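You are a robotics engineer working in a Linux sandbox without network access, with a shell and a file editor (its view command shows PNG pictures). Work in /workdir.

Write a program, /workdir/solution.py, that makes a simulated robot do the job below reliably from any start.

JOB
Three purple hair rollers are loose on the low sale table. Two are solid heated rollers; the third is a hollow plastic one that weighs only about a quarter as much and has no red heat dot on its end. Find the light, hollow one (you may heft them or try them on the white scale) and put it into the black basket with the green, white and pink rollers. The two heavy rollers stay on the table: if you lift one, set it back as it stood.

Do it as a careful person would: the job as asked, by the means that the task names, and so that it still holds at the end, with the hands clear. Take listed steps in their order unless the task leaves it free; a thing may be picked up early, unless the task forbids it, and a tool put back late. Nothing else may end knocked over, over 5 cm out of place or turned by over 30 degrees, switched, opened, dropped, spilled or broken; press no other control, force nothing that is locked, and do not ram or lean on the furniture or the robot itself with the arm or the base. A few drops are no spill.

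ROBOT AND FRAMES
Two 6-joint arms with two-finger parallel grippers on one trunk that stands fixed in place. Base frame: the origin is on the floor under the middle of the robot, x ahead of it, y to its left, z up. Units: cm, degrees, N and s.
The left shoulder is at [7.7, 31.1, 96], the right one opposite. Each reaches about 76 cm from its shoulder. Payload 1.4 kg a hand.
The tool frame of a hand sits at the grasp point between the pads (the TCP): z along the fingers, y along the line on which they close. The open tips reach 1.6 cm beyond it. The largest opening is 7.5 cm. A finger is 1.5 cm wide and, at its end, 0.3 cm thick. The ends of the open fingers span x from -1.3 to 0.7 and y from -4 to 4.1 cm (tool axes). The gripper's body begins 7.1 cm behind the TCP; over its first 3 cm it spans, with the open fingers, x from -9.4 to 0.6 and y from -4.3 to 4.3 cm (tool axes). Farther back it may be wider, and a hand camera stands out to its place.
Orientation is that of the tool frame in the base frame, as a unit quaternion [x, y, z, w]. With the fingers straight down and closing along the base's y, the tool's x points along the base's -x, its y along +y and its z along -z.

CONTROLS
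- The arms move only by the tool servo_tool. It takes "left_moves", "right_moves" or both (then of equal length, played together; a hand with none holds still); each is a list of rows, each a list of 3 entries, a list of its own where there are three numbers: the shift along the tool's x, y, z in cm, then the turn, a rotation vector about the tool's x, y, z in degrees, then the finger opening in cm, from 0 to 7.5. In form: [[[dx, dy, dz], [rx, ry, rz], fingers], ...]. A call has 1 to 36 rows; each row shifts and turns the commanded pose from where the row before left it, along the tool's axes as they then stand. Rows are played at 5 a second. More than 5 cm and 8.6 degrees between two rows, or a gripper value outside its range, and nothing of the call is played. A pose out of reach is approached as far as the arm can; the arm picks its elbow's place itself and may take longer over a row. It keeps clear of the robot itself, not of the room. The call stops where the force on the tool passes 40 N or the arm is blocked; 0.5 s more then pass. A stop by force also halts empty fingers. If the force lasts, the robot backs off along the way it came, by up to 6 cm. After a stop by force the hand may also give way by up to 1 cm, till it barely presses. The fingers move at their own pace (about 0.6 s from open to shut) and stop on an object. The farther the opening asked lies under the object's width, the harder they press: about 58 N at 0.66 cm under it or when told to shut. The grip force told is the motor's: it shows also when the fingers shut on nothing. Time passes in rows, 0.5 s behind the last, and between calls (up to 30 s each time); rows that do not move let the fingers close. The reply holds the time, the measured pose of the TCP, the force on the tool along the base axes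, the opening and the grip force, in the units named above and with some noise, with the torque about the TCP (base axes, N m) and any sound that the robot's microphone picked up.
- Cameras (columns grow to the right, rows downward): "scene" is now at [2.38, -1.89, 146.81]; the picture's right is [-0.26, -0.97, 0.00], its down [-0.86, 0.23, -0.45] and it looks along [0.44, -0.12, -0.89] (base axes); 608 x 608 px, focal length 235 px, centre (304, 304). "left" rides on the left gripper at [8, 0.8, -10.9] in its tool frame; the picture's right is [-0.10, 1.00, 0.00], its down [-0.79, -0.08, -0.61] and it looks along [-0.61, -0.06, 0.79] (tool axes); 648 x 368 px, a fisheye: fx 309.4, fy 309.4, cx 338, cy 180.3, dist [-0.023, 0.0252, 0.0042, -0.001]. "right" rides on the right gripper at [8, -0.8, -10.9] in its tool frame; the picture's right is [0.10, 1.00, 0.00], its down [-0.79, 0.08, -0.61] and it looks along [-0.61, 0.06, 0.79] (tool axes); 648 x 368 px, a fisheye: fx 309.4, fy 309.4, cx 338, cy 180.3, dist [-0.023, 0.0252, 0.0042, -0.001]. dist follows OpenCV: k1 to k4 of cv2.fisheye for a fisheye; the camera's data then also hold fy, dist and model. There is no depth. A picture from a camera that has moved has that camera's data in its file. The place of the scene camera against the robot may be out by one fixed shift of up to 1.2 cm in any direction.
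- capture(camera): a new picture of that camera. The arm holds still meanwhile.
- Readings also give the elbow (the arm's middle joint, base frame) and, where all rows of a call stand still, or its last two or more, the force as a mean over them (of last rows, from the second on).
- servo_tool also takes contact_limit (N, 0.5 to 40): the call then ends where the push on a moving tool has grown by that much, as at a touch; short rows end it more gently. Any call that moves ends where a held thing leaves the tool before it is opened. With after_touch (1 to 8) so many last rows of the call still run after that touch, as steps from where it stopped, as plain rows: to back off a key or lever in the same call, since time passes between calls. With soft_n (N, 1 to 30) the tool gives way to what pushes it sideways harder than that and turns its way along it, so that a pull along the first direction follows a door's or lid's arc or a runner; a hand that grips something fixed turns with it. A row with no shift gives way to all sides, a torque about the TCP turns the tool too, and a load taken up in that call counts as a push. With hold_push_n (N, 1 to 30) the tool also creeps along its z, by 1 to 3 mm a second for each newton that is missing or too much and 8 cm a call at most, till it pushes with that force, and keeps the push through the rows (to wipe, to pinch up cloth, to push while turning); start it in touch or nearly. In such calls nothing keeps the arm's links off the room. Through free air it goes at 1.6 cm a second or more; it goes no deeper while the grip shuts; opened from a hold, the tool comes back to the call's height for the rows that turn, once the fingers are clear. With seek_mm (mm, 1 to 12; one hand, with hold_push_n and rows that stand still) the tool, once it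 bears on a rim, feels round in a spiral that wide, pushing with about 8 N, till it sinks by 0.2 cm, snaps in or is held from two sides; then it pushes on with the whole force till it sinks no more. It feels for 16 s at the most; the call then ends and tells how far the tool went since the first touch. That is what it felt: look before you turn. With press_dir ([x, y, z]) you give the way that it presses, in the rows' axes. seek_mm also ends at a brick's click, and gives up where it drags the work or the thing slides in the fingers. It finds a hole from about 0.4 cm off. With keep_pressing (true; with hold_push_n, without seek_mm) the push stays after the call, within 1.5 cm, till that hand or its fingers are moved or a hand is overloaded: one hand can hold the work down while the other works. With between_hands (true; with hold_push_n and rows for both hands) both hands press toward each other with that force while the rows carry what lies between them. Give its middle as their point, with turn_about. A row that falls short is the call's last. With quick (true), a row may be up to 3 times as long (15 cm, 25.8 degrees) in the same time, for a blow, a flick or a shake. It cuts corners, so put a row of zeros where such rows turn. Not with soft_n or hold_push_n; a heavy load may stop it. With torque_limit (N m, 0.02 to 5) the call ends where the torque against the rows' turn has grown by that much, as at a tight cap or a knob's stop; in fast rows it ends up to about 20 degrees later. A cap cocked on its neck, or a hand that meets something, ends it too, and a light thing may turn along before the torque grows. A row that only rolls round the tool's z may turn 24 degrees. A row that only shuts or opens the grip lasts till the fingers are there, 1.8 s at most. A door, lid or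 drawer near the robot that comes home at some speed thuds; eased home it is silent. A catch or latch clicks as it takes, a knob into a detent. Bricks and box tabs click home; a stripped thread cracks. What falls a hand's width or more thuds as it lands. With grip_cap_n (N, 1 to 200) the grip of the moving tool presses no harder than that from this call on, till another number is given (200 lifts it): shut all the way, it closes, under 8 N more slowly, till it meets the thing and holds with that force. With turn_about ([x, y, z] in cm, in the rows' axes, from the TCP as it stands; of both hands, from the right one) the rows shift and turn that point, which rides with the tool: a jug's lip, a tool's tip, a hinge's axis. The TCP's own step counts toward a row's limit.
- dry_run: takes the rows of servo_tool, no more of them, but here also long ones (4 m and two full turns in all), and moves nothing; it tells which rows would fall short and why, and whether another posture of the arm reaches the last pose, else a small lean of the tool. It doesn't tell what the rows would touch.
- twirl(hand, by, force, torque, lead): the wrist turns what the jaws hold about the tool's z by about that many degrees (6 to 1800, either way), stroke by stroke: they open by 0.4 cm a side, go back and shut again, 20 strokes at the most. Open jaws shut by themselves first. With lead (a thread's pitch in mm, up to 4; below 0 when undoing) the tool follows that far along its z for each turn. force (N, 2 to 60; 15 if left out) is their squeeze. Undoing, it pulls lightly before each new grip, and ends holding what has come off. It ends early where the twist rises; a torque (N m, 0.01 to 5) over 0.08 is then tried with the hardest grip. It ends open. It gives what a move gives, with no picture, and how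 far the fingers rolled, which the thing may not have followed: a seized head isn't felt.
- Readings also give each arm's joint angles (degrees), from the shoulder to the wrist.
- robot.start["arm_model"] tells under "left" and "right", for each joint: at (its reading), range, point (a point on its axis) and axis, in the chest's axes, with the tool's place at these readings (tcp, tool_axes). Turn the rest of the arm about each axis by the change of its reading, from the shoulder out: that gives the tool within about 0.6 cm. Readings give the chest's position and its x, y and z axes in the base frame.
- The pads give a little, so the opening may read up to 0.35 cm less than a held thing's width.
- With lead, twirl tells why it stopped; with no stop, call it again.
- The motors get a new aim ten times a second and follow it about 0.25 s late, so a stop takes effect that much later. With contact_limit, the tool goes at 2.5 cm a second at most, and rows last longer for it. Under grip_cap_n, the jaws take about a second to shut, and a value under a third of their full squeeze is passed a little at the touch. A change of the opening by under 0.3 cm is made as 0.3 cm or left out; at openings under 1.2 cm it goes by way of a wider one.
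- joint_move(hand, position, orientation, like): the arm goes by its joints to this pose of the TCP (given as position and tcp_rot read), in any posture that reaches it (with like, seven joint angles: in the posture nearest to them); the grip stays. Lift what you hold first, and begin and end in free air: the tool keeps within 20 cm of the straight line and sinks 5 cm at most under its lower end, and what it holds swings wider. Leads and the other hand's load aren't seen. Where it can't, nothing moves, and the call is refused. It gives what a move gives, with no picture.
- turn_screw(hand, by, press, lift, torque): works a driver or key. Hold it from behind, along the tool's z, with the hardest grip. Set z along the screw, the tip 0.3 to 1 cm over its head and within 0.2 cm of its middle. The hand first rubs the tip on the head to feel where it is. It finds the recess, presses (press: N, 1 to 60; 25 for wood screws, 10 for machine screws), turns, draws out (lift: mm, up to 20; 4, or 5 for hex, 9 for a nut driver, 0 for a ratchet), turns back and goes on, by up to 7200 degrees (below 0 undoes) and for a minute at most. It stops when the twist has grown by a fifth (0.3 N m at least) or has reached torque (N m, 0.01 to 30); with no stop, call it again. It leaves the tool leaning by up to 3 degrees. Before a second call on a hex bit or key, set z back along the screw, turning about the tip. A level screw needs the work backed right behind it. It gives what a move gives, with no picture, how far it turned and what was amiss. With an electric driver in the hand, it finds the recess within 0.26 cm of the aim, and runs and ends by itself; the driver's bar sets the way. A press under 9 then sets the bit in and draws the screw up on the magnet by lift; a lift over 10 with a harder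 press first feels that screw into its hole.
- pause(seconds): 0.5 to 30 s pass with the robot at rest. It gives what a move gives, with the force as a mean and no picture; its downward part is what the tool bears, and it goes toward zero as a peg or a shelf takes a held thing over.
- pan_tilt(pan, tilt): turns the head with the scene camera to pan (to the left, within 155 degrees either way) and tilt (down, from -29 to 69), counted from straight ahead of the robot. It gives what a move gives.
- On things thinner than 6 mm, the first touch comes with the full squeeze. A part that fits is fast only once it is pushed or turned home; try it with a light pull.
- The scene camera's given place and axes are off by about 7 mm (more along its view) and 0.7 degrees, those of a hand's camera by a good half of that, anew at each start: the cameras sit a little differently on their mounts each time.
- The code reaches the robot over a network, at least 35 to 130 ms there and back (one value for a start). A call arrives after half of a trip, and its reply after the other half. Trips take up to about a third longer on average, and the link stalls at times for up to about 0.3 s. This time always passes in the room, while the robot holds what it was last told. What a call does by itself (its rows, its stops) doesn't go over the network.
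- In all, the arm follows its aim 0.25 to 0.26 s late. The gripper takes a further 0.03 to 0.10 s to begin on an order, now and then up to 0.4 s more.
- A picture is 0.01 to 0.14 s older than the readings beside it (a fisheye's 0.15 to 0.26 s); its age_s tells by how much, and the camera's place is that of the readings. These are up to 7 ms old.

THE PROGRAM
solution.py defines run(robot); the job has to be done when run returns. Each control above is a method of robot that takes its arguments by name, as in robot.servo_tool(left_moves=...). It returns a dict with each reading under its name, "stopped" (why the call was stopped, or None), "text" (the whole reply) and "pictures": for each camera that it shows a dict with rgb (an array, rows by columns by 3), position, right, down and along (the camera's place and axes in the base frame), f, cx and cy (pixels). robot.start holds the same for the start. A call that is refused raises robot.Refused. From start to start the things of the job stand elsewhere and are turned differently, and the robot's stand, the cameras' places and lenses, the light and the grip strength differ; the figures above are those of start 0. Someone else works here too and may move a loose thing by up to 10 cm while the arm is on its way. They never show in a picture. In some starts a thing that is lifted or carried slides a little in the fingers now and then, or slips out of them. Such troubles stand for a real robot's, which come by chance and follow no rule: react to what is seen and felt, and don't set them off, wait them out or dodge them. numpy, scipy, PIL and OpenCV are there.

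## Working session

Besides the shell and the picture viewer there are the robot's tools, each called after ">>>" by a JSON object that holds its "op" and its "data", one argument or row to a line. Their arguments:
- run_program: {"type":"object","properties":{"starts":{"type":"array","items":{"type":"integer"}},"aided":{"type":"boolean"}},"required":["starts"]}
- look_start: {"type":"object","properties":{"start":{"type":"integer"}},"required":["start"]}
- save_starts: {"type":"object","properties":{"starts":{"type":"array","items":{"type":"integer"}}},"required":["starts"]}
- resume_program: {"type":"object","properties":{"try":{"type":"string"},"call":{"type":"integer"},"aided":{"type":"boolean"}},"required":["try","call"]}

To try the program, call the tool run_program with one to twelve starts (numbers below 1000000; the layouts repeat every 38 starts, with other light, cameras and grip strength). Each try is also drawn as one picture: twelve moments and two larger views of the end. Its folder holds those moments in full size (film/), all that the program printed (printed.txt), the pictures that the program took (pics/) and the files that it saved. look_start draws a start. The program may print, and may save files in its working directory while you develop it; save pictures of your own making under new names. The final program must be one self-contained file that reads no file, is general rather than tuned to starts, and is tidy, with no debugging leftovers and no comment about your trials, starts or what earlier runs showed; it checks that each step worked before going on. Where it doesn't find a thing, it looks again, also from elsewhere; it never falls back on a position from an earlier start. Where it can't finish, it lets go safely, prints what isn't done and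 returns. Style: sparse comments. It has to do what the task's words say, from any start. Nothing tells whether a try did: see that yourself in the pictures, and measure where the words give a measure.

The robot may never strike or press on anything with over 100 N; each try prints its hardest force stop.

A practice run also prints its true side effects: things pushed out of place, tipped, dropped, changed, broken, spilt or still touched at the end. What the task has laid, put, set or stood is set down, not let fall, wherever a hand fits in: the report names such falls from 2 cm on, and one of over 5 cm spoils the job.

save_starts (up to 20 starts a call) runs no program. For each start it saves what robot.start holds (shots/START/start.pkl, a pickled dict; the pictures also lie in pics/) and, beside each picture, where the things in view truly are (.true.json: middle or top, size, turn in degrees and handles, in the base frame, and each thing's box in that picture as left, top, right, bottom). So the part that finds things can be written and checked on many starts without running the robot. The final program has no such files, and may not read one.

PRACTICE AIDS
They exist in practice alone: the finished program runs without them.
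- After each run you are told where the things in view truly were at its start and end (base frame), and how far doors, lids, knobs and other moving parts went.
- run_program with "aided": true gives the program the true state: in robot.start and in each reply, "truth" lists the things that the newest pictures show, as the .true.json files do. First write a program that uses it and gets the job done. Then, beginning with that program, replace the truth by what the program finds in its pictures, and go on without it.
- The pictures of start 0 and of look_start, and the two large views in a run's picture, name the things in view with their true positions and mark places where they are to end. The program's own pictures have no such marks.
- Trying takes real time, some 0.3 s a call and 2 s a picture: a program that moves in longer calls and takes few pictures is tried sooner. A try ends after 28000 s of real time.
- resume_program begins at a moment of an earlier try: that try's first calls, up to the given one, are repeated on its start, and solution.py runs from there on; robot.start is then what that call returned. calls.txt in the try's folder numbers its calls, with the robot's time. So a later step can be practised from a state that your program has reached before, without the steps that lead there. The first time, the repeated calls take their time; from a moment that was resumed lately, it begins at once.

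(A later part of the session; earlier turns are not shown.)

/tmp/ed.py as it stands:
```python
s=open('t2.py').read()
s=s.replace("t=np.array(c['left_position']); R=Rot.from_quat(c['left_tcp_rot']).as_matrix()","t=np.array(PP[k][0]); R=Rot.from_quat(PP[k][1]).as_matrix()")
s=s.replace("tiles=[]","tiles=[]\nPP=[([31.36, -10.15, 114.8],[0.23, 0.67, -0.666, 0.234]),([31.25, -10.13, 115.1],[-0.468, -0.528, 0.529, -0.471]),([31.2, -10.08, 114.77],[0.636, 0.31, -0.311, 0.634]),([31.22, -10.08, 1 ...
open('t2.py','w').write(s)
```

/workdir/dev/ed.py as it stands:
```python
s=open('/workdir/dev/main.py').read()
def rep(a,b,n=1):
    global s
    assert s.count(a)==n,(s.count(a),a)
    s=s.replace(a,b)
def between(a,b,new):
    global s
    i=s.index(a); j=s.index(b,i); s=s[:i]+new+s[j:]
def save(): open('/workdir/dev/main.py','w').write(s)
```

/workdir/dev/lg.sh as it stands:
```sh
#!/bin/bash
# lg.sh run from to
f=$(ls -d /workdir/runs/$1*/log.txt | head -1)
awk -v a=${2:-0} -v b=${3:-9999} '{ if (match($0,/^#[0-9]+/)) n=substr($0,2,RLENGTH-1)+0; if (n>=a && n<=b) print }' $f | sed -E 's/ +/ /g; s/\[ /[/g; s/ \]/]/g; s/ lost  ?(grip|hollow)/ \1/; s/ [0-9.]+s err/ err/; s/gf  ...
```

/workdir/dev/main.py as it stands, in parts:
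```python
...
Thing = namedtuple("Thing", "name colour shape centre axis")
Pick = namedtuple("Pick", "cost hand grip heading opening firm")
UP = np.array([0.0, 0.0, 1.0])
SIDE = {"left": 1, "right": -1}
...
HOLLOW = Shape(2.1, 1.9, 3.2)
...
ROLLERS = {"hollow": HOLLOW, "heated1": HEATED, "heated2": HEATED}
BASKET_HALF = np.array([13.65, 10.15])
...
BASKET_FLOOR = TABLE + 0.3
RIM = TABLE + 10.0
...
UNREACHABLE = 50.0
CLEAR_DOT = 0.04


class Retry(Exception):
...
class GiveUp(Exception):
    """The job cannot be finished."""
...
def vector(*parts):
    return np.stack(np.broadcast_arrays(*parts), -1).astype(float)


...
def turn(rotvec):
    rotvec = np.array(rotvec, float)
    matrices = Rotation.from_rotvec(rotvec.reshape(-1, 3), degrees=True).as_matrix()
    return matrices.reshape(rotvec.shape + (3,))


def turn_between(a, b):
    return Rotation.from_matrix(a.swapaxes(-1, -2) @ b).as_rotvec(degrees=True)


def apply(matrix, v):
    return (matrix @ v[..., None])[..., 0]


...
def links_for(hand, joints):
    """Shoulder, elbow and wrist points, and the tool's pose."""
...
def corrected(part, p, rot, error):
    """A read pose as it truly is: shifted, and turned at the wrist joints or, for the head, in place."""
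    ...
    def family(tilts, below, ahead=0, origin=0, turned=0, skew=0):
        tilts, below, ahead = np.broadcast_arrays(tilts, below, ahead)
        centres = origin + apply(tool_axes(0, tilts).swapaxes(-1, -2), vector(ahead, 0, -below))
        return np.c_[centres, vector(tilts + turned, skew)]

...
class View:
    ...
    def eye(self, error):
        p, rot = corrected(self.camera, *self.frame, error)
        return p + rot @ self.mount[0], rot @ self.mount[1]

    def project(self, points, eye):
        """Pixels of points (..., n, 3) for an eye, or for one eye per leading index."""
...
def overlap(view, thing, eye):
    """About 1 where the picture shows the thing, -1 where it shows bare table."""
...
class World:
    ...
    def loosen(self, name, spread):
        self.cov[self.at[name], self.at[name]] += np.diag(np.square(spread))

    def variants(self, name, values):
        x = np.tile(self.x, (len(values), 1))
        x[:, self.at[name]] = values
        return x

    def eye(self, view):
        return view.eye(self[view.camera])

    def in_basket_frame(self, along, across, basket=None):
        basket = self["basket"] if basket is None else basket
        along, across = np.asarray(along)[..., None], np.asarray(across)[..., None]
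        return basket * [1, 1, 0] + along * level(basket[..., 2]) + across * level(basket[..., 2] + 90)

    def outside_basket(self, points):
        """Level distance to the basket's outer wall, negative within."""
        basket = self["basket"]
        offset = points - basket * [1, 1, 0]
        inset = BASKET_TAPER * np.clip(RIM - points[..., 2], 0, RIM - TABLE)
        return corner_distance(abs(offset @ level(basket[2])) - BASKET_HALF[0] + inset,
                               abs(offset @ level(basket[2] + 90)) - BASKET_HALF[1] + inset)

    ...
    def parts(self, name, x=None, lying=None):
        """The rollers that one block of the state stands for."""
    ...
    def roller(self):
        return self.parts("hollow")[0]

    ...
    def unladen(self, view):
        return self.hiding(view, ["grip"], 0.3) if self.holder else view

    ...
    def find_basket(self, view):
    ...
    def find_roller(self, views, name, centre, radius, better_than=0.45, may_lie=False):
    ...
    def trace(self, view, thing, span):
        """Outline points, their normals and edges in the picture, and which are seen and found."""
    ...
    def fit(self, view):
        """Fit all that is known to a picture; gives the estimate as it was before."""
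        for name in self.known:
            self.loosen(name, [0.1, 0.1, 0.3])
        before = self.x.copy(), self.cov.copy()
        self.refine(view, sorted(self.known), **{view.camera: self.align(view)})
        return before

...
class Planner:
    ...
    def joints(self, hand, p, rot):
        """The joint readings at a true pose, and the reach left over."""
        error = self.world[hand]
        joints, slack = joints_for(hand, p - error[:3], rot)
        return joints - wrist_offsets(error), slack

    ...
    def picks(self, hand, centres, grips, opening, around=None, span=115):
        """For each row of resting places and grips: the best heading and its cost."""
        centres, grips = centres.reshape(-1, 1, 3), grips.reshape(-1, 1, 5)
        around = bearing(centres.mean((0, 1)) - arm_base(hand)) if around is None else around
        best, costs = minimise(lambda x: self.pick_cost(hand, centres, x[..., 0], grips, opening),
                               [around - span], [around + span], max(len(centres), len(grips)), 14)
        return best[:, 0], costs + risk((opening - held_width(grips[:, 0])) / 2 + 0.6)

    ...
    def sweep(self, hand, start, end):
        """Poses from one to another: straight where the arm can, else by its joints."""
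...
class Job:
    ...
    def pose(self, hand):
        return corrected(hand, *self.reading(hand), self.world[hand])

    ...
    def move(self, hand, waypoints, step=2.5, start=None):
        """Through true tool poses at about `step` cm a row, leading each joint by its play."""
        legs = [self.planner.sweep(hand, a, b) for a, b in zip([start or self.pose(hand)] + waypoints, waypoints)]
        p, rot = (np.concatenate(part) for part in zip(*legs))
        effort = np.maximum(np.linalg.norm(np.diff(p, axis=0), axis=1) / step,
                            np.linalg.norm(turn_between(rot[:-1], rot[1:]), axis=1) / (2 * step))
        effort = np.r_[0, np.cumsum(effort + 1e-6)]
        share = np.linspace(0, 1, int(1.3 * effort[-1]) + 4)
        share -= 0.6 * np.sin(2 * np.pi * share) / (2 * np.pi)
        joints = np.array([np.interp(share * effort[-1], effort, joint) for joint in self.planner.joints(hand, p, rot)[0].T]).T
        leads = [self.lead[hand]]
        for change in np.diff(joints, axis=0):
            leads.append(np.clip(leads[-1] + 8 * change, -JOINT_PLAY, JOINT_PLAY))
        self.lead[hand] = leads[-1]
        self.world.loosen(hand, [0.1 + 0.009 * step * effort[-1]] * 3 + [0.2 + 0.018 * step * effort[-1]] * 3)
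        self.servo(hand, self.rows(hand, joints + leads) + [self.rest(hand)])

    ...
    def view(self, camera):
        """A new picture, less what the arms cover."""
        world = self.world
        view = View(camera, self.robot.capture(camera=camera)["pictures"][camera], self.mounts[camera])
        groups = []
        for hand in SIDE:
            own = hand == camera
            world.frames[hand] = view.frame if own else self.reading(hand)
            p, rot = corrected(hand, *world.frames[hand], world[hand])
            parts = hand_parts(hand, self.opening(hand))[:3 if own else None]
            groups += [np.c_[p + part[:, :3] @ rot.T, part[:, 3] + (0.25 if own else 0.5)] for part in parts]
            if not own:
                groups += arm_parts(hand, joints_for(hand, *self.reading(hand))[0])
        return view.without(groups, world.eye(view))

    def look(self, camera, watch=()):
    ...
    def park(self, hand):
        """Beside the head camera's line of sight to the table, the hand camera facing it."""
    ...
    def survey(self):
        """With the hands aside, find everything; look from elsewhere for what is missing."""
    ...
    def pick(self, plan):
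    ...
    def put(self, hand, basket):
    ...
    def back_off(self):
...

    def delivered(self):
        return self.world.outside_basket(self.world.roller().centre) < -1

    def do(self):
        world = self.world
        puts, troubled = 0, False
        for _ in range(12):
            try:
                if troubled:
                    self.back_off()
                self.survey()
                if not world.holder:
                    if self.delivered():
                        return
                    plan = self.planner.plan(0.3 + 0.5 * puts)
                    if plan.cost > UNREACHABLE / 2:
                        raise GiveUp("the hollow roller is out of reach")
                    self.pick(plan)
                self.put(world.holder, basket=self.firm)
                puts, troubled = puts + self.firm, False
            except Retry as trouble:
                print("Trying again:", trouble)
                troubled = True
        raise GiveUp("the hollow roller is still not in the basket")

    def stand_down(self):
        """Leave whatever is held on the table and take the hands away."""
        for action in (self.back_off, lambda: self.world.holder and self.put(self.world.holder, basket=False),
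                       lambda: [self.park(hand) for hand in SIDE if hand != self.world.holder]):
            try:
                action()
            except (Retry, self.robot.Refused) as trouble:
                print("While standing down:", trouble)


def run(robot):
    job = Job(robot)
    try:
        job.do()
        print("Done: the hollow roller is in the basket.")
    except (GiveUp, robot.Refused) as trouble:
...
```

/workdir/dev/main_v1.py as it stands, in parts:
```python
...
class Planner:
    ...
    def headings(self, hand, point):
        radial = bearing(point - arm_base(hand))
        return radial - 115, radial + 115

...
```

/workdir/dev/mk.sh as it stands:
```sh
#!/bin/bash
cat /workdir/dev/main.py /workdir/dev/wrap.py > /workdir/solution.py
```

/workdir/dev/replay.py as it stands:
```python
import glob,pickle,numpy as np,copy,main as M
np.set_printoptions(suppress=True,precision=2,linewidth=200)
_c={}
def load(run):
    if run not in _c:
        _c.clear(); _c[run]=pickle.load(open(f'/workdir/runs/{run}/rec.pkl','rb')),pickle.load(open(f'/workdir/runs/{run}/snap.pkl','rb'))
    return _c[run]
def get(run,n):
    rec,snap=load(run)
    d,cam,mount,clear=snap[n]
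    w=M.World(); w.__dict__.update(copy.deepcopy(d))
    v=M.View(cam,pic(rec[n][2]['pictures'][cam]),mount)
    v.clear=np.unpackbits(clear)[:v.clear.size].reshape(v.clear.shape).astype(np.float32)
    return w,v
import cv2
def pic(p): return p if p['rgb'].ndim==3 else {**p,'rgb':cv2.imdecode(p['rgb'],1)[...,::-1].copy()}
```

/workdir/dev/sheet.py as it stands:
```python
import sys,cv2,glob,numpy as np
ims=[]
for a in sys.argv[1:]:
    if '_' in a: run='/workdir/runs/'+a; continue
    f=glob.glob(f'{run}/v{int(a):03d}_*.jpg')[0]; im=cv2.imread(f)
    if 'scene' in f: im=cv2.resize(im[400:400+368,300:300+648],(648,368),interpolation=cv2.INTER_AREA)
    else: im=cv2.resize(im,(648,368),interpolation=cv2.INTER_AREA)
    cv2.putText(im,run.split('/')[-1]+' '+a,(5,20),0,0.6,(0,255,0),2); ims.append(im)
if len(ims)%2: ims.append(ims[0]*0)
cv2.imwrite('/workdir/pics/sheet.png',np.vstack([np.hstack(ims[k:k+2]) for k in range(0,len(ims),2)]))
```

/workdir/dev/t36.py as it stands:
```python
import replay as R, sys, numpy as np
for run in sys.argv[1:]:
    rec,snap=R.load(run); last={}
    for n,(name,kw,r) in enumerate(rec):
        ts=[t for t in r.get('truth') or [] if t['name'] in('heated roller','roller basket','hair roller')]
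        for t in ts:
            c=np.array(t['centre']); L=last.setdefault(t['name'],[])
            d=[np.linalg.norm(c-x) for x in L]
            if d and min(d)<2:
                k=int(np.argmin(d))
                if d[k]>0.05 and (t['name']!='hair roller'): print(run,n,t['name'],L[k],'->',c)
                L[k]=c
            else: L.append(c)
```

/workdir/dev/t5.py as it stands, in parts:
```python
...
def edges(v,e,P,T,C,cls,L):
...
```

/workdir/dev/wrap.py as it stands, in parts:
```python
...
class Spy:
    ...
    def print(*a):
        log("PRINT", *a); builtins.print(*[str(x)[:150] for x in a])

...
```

```bash
cd /workdir/dev; python t36.py 024_start1; f(){ W=200 ./lg.sh $1 $2 $3 | grep -v "idle\|see scene\|   fit \|measure_grip" | sed -E 's/ err \[[^]]*\]//; s/ basket off.*\]//; s/ F \[[^]]*\]//' | cut -c1-150; }; f 024_start1 60 101; for r in 2 21 26; do grep -B12 "does not get" ../runs/024_start$r/log.txt | grep "miss"; done; grep -B8 "was: basket" ../runs/024_start28/log.txt | cut -c1-200
```

```text
024_start1 92 roller basket [69.4 -6.2 75. ] -> [69.3 -6.2 75. ]
024_start1 96 roller basket [69.3 -6.2 75. ] -> [69.1 -6.2 75. ]
024_start1 100 roller basket [69.1 -6.2 75. ] -> [68.3 -6.1 75. ]

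#61 t=86.5 right 8 rows -> [48.0, 11.43, 78.25] op 7.49  miss [0.17 0.36 0.15] 0.5 gap 3.53 slack 1.81 | fit hollow 38/38 |
#62 see right hollow [49.61 11.17 72.1] off [0.31 -0.33 0.] tilt 90 fit hollow 15/15 |
#65 t=89.5 right 8 rows -> [48.16, 11.84, 75.78] op 7.49  miss [-0.15 -0.3 -0.04] 0.5 gap 2.19 slack 1.55 | fit hollow 29/30 |
#66 see right hollow [49.58 11.15 72.1] off [0.28 -0.35 0.] tilt 90 fit hollow 0/8 |
#69 t=92.0 right 6 rows -> [48.51, 12.58, 74.49] op 7.49  miss [-0.05 -0.08 -0.14] 0.1 gap 0.90 slack 1.11 | fit hollow 21/23 |
#70 see right hollow [49.59 11.21 72.1] off [0.29 -0.29 0.] tilt 90 fit hollow 1/8 |
#73 t=94.7 right 3 rows -> [48.65, 12.63, 74.54] op 6.37 
#74 t=96.9 right 8 rows -> [48.64, 12.39, 77.1] op 6.37  miss [-0.01 -0.22 -0.3] 0.4 gap 3.09 slack 1.63 |
> put right fit grip 21/24 |
#75 see right lost off [0.18 -0.53 0.07] tilt 90
< place 0.9s [3.36 -1.99 41.56 1.2 9.94] cost 3.74
< route 0.0s [49.52 10.86 76.] [49.52 10.86 81.] [49.52 10.86 86.] [66.41 -9.53 86.] [66.41 -9.53 82.71]
#76 t=105.2 right 33 rows -> [65.8, -8.47, 85.18] op 6.37  miss [-0.17 0.48 -0.1] 0.6 gap 3.17 slack 1.89 | fit grip 25/25 |
#77 see right lost off [0.12 -0.6 0.02] tilt 89 fit basket 119/123 |
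< adjust [-0.22 -0.02 -0.28 -0.35 0.43] cost 4.06 -> 3.30
#80 t=107.9 right 7 rows -> [66.09, -8.24, 83.88] op 6.37  miss [0.18 -0.01 0.62] 0.5 gap 3.02 slack 1.71 | fit grip 24/25 |
#81 see right lost off [0.12 -0.49 -0.] tilt 89 fit basket 107/113 |
#84 t=111.4 right 11 rows -> [65.94, -8.25, 79.27] op 6.37  miss [-0.05 -0.11 -0.13] 0.4 gap 0.88 slack 1.26 | fit grip 11/11 |
#85 see right lost off [0.24 -0.17 0.12] tilt 90 fit basket 68/75 |
#88 t=114.1 right 7 rows -> [66.22, -8.01, 77.01] op 6.37  miss [0.19 0.08 -0.11] 0.4 gap -0.33 slack 0.95 |
#89 see right lost off [0.27 -0.01 0.11] tilt 90 fit basket 50/65 |
#92 t=116.2 right 5 rows -> [66.23, -8.07, 76.52] op 6.37  miss [0.17 -0.09 0.55] 0.8 gap -0.34 slack 0.91 |
#93 see right lost off [0.29 -0.01 0.14] tilt 89 fit basket 50/65 |
#96 t=118.4 right 5 rows -> [66.12, -7.87, 75.84] op 6.37  miss [0.11 0.08 -0.09] 0.3 gap -0.20 slack 0.62 |
#97 see right lost off [0.32 0.02 0.11] tilt 90 fit basket 51/62 |
> let_go right
#100 t=120.4 right 3 rows -> [65.89, -7.97, 75.37] op 7.46 
#101 t=124.0 right 15 rows -> [65.35, -8.22, 83.61] op 7.46  miss [-0.48 -0.21 -0.65] 1.5 gap 2.80 slack 1.65 |
> survey
< route 0.0s [36.1 -37.43 103.]
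   miss [0.11 0.2  0.11] 0.4 gap 2.50 slack 0.27
   miss [-0.78  0.44 -1.12] 2.4 gap 1.94 slack 0.19
   miss [-0.22 -0.05  0.49] 0.5 gap 1.35 slack 0.16
#83 see scene 0.1s err [-0.19 -0.87  1.26 -0.5  -0.3  -0.17] lost  held [-0.88  0.76  0.27  0.45  1.07 -0.96] off [-0.96  0.87  0.08] tilt 90 basket off [-0.96  0.88 -0.14]
#84 idle left err [ 0.44  2.12  0.31  3.56  0.21 -3.14] ok held [-0.88  0.76  0.27  0.45  1.07 -0.96] off [-0.96  0.87  0.08] tilt 90 basket off [-0.97  0.88 -0.14]
   fit basket 1/3
#85 t=128.1 right 6 rows -> [40.16, -53.54, 73.17] op 6.36 gf 17.1 F [-3.7, 2.6, 2.6] 
   miss [ 0.1  -0.1   0.13] 0.4 gap 0.60 slack 5.34
< measure_grip 0.0s [ 0.12 -0.02  0.88  0.01 89.91]
   fit basket 8/38
#86 see right 0.1s err [-0.88  0.76  0.27  0.45  1.07 -0.96] lost ['basket'] off [-1.01  0.88  0.04] tilt 90
PRINT Trying again: not where it was: basket
```

```bash
cd /workdir/dev; python sheet.py 024_start28 82 586 024_start1 70 89
```

```text
(no output)
```

View /workdir/pics/sheet.png

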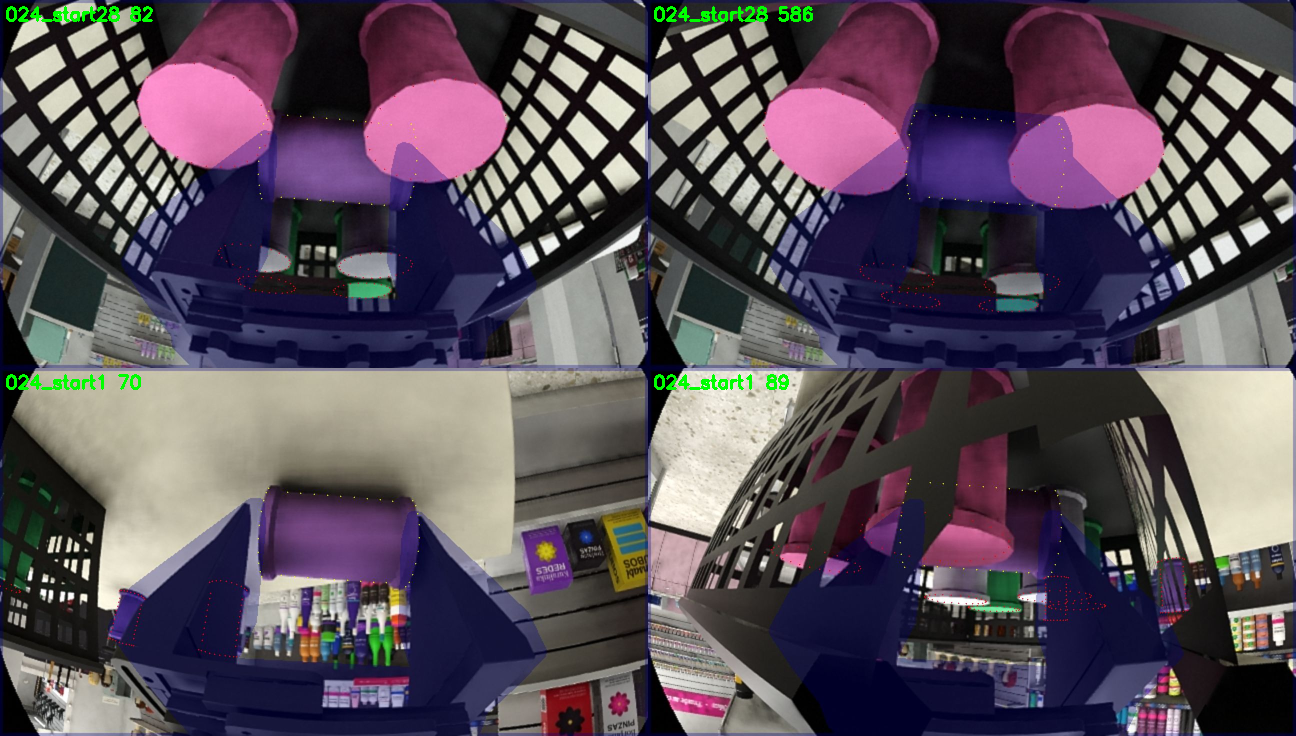

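```bash
cd /workdir/dev; cat > t38.py <<'E'
import replay as R, main as M, numpy as np, sys, cv2
from main import *
ims=[]
for run,n in (('024_start28',82),('024_start28',86),('023_start14',75),('023_start14',79)):
    w,v=R.get(run,n); rest=w.unladen(v); w.fit(rest)
    hsv=cv2.cvtColor(v.rgb,cv2.COLOR_RGB2HSV)
    im=(v.rgb.clip(0,1)*255).astype(np.uint8)[...,::-1].copy()
    im[v.masks['pink']>0]=(0,200,200)
    for t in w.parts('basket')[4:]:
        uv=v.project((t.centre+3.2*UP)[None],w.eye(v))[0].astype(int)
        pts,nr,ed,seen,found=w.trace(rest,t,6)
        print(run,n,hsv[uv[1],uv[0]],v.picture['rgb'][uv[1],uv[0]],seen.sum(),found.sum())
        for q,s,f in zip(v.project(pts,w.eye(v)),seen,found):
            if s: cv2.circle(im,tuple(q.astype(int).tolist()),2,(0,255,0) if f else (0,0,255),-1)
    ims.append(im)
cv2.imwrite('/workdir/pics/sheet.png',np.vstack([np.hstack(ims[:2]),np.hstack(ims[2:])]))
E
python t38.py
```

```text
024_start28 82 [322.68   0.46   0.9 ] [232 127 184] 15 13
024_start28 82 [322.76   0.46   0.89] [229 124 181] 17 16
024_start28 86 [321.91   0.47   0.84] [218 117 173] 4 3
024_start28 86 [321.59   0.46   0.88] [228 124 183] 7 5
023_start14 75 [320.21   0.45   0.91] [234 128 190] 24 23
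023_start14 75 [323.05   0.49   0.81] [208 105 161] 23 22
023_start14 79 [320.81   0.44   0.9 ] [230 129 187] 11 2
023_start14 79 [322.43   0.48   0.82] [212 111 167] 7 2
```

View /workdir/pics/sheet.png

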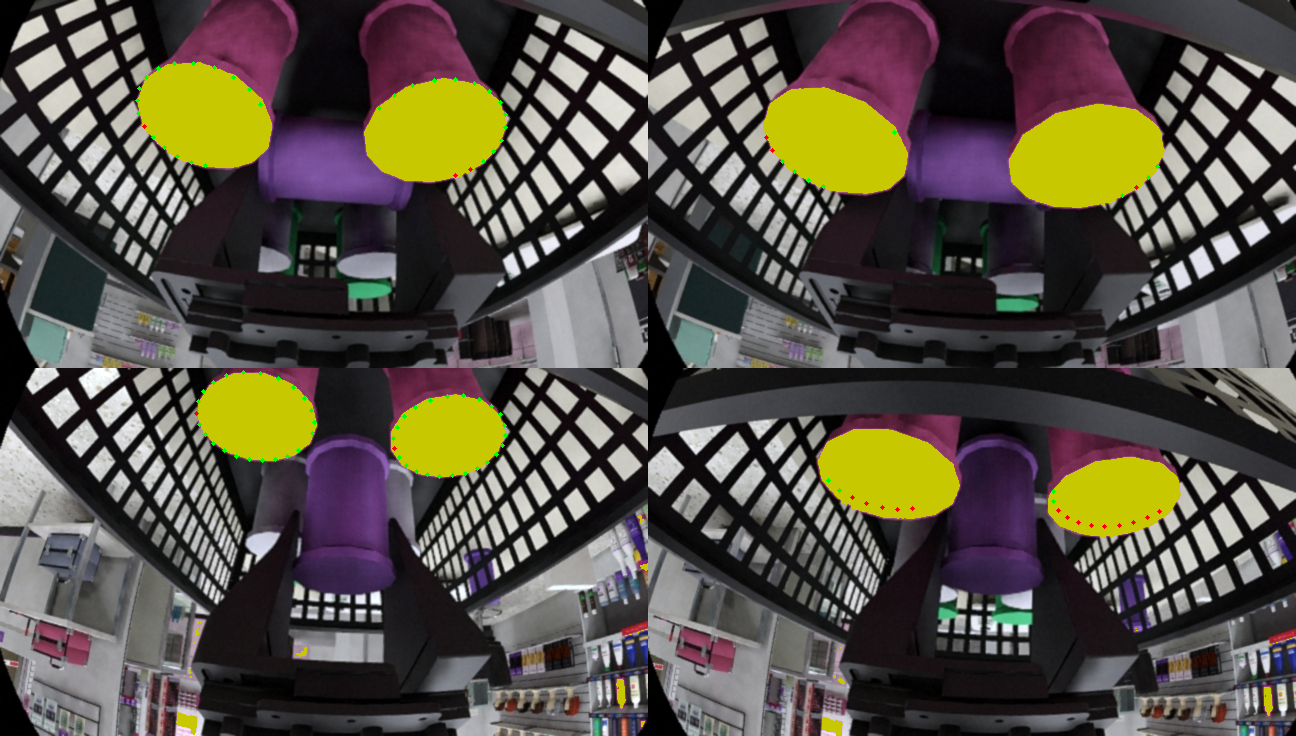

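```bash
cd /workdir/dev; cat > e3.py <<'E'
from ed import *
rep('''        world = self.world
        own = self.look(hand, watch)
''','''        world = self.world
        if self.pose(hand)[0][2] < RIM:
            watch = [name for name in watch if name != "basket"]
        own = self.look(hand, watch)
''')
rep('''        joints = np.array([np.interp(share * effort[-1], effort, joint) for joint in self.planner.joints(hand, p, rot)[0].T]).T
''','''        joints = np.array([np.interp(share * effort[-1], effort, joint)
                           for joint in self.planner.joints(hand, p, rot)[0].T]).T
''')
save()
E
python e3.py; awk 'length>105 {print FILENAME":"FNR": "length" "$0}' main.py; python -m pyflakes main.py 2>&1 | head; python - <<'E'
import re,ast
s=open('/workdir/dev/main.py').read()
t=ast.parse(s)
names=[n.name for n in ast.walk(t) if isinstance(n,(ast.FunctionDef,ast.ClassDef))]+re.findall(r'\b[A-Z][A-Z_]{2,}\b',s)
print([n for n in set(names) if len(re.findall(r'\b'+n+r'\b',s))<2])
E
```

```text
main.py:240: 106     return grip[..., :3], vector(-np.sin(tilt) * np.cos(skew), np.sin(skew), -np.cos(tilt) * np.cos(skew))
main.py:262: 107     return np.concatenate([apply(turn(vector(0, lean, 0)), grip[:3]), vector(grip[3] + lean, grip[4])], -1)
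main.py:280: 107         return [(family(tilts, 0.6, turned=90 - skew, skew=skew), 0.002 * tilts, True) for skew in (0, 90)]
main.py:323: 109         masks = {"purple": (hue > 240) & (hue < np.where(val < 0.6, 312, 296)) & (sat > 0.22) & (val > 0.08),
main.py:630: 106         tops = Thing("basket", "green", HOLLOW, cells + (BASKET_FLOOR + HOLLOW.half) * UP, UP + 0 * cells)
main.py:717: 110         fits = [self.trace(view, self.parts("grip", x)[0], 4)[4].sum() for x in self.variants("grip", values)]
main.py:721: 107             self.cov[self.at["grip"], self.at["grip"]] += (0.05 + slides[best] ** 2) * np.outer(down, down)
main.py:750: 109                 self.x -= np.linalg.solve(info, slope @ (weight * misfit[0]) + prior_info @ (self.x - prior))
main.py:770: 112                     marks.append((name, k, thing.axis, points[good] - thing.centre, normals[good], edges[good]))
main.py:828: 110         if not (self.find_basket(views[0]) and all(self.find_roller(views[:1], name, self["basket"], 48, 0.35)
main.py:868: 114         corners = self.in_basket_frame(*(np.array([[1, 1, -1, -1], [1, -1, 1, -1]]) * (BASKET_HALF[:, None] - 4)))
main.py:1002: 113             middle = vector(offset @ level(yaw), offset @ level(yaw + 90), bearing(spots - arm_base(hand)), 0, 0)
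main.py:1034: 108                     picks.append(Pick(costs[k] + grip_costs[k], hand, grips[k], headings[k], opening, firm))
main.py:1078: 108             p, rot = corrected(hand, *links_for(hand, first + share * (last - first))[1:], self.world[hand])
main.py:1153: 114         legs = [self.planner.sweep(hand, a, b) for a, b in zip([start or self.pose(hand)] + waypoints, waypoints)]
main.py:1166: 110         self.world.loosen(hand, [0.1 + 0.009 * step * effort[-1]] * 3 + [0.2 + 0.018 * step * effort[-1]] * 3)
main.py:1181: 108         if np.linalg.norm(pose[0] - before[0]) > 8 or np.linalg.norm(turn_between(before[1], pose[1])) > 18:
main.py:1248: 109             groups += [np.c_[p + part[:, :3] @ rot.T, part[:, 3] + (0.25 if own else 0.5)] for part in parts]
main.py:1404: 110         for action in (self.back_off, lambda: self.world.holder and self.put(self.world.holder, basket=False),
python3.13: No module named pyflakes
['__getitem__', 'MORPH_OPEN', 'run', 'MORPH_CLOSE', 'MORPH_ELLIPSE']
```

```bash
cd /workdir/dev; cat > e4.py <<'E'
from ed import *
rep('''    return grip[..., :3], vector(-np.sin(tilt) * np.cos(skew), np.sin(skew), -np.cos(tilt) * np.cos(skew))
''','''    axis = vector(-np.sin(tilt) * np.cos(skew), np.sin(skew), -np.cos(tilt) * np.cos(skew))
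    return grip[..., :3], axis
''')
rep('''    return np.concatenate([apply(turn(vector(0, lean, 0)), grip[:3]), vector(grip[3] + lean, grip[4])], -1)
''','''    centre = apply(turn(vector(0, lean, 0)), grip[:3])
    return np.concatenate([centre, vector(grip[3] + lean, grip[4])], -1)
''')
rep('''        return [(family(tilts, 0.6, turned=90 - skew, skew=skew), 0.002 * tilts, True) for skew in (0, 90)]
''','''        return [(family(tilts, 0.6, turned=90 - skew, skew=skew), 0.002 * tilts, True)
                for skew in (0, 90)]
''')
rep('''        masks = {"purple": (hue > 240) & (hue < np.where(val < 0.6, 312, 296)) & (sat > 0.22) & (val > 0.08),
''','''        reddest = np.where(val < 0.6, 312, 296)
        masks = {"purple": (hue > 240) & (hue < reddest) & (sat > 0.22) & (val > 0.08),
''')
rep('''        tops = Thing("basket", "green", HOLLOW, cells + (BASKET_FLOOR + HOLLOW.half) * UP, UP + 0 * cells)
        greens = cells[overlap(view, tops, eye) > 0.4]
''','''        centres = cells + (BASKET_FLOOR + HOLLOW.half) * UP
        greens = cells[overlap(view, Thing("basket", "green", HOLLOW, centres, UP), eye) > 0.4]
''')
rep('''        fits = [self.trace(view, self.parts("grip", x)[0], 4)[4].sum() for x in self.variants("grip", values)]
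''','''        fits = [self.trace(view, self.parts("grip", x)[0], 4)[4].sum()
                for x in self.variants("grip", values)]
''')
rep('''            self.cov[self.at["grip"], self.at["grip"]] += (0.05 + slides[best] ** 2) * np.outer(down, down)
''','''            block = self.at["grip"]
            self.cov[block, block] += (0.05 + slides[best] ** 2) * np.outer(down, down)
''')
rep('''                self.x -= np.linalg.solve(info, slope @ (weight * misfit[0]) + prior_info @ (self.x - prior))
''','''                gradient = slope @ (weight * misfit[0]) + prior_info @ (self.x - prior)
                self.x -= np.linalg.solve(info, gradient)
''')
rep('''                    marks.append((name, k, thing.axis, points[good] - thing.centre, normals[good], edges[good]))
''','''                    offsets = points[good] - thing.centre
                    marks.append((name, k, thing.axis, offsets, normals[good], edges[good]))
''')
rep('''        if not (self.find_basket(views[0]) and all(self.find_roller(views[:1], name, self["basket"], 48, 0.35)
                                                   for name in [*ROLLERS, *ROLLERS])):
            return False
''','''        if not self.find_basket(views[0]):
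            return False
        for name in 2 * list(ROLLERS):
            if not self.find_roller(views[:1], name, self["basket"], 48, 0.35):
                return False
''')
rep('''        corners = self.in_basket_frame(*(np.array([[1, 1, -1, -1], [1, -1, 1, -1]]) * (BASKET_HALF[:, None] - 4)))
''','''        along, across = np.array([[1, 1, -1, -1], [1, -1, 1, -1]]) * (BASKET_HALF[:, None] - 4)
        corners = self.in_basket_frame(along, across)
''')
rep('''                    picks.append(Pick(costs[k] + grip_costs[k], hand, grips[k], headings[k], opening, firm))
                    direct.append(picks[-1]._replace(cost=picks[-1].cost + put_cost))
                    finals.append(picks[-1]._replace(cost=grip_costs[k] + put_cost))
''','''                    pick = Pick(costs[k] + grip_costs[k], hand, grips[k], headings[k], opening, firm)
                    picks.append(pick)
                    direct.append(pick._replace(cost=pick.cost + put_cost))
                    finals.append(pick._replace(cost=grip_costs[k] + put_cost))
''')
rep('''            p, rot = corrected(hand, *links_for(hand, first + share * (last - first))[1:], self.world[hand])
''','''            _, p, rot = links_for(hand, first + share * (last - first))
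            p, rot = corrected(hand, p, rot, self.world[hand])
''')
rep('''        legs = [self.planner.sweep(hand, a, b) for a, b in zip([start or self.pose(hand)] + waypoints, waypoints)]
''','''        poses = [start or self.pose(hand)] + waypoints
        legs = [self.planner.sweep(hand, a, b) for a, b in zip(poses, waypoints)]
''')
rep('''        self.world.loosen(hand, [0.1 + 0.009 * step * effort[-1]] * 3 + [0.2 + 0.018 * step * effort[-1]] * 3)
''','''        drift = 0.1 + 0.009 * step * effort[-1]
        self.world.loosen(hand, [drift] * 3 + [2 * drift] * 3)
''')
rep('''        if np.linalg.norm(pose[0] - before[0]) > 8 or np.linalg.norm(turn_between(before[1], pose[1])) > 18:
''','''        shift, twist = pose[0] - before[0], turn_between(before[1], pose[1])
        if np.linalg.norm(shift) > 8 or np.linalg.norm(twist) > 18:
''')
rep('''            groups += [np.c_[p + part[:, :3] @ rot.T, part[:, 3] + (0.25 if own else 0.5)] for part in parts]
''','''            margin = 0.25 if own else 0.5
            groups += [np.c_[p + part[:, :3] @ rot.T, part[:, 3] + margin] for part in parts]
''')
i=s.index('    def delivered(self):')
import ed
ed.s=ed.s[:ed.s.index('    def delivered(self):')]+'''    def delivered(self):
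        return not self.world.holder and self.world.outside_basket(self.world.roller().centre) < -1

    def do(self):
        world = self.world
        puts, troubled = 0, False
        for rounds_left in range(ROUNDS, -1, -1):
            try:
                if troubled:
                    self.back_off()
                self.survey()
                if self.delivered():
                    if world.lying - {"hollow"}:
                        raise GiveUp("the hollow roller is in the basket, but a heated one lies flat")
                    return
                if not rounds_left:
                    break
                if not world.holder:
                    plan = self.planner.plan(relay_cost=0.3 + 0.5 * puts)
                    if plan.cost > UNREACHABLE / 2:
                        raise GiveUp("the hollow roller is out of reach")
                    self.pick(plan)
                self.put(world.holder, basket=self.firm)
                puts, troubled = puts + self.firm, False
            except Retry as trouble:
                print("Trying again:", trouble)
                troubled = True
        raise GiveUp("the hollow roller is still not in the basket")

    def stand_down(self):
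        """Leave whatever is held on the table and take the hands away."""
        for _ in range(4):
            try:
                self.back_off()
                if self.world.holder:
                    self.put(self.world.holder, basket=False)
                for hand in SIDE:
                    self.park(hand)
                return
            except (Retry, self.robot.Refused) as trouble:
                print("While standing down:", trouble)


def run(robot):
    job = Job(robot)
    try:
        job.do()
        print("Done: the hollow roller is in the basket.")
    except (GiveUp, robot.Refused) as trouble:
        job.stand_down()
        print("Not done:", trouble)
'''
rep('''CLEAR_DOT = 0.04
''','''CLEAR_DOT = 0.04
ROUNDS = 12
''')
save()
E
python e4.py; python -c "import main"; awk 'length>104' main.py | wc -l; ./mk.sh; cp main.py main_v7.py
```

```text
4
```

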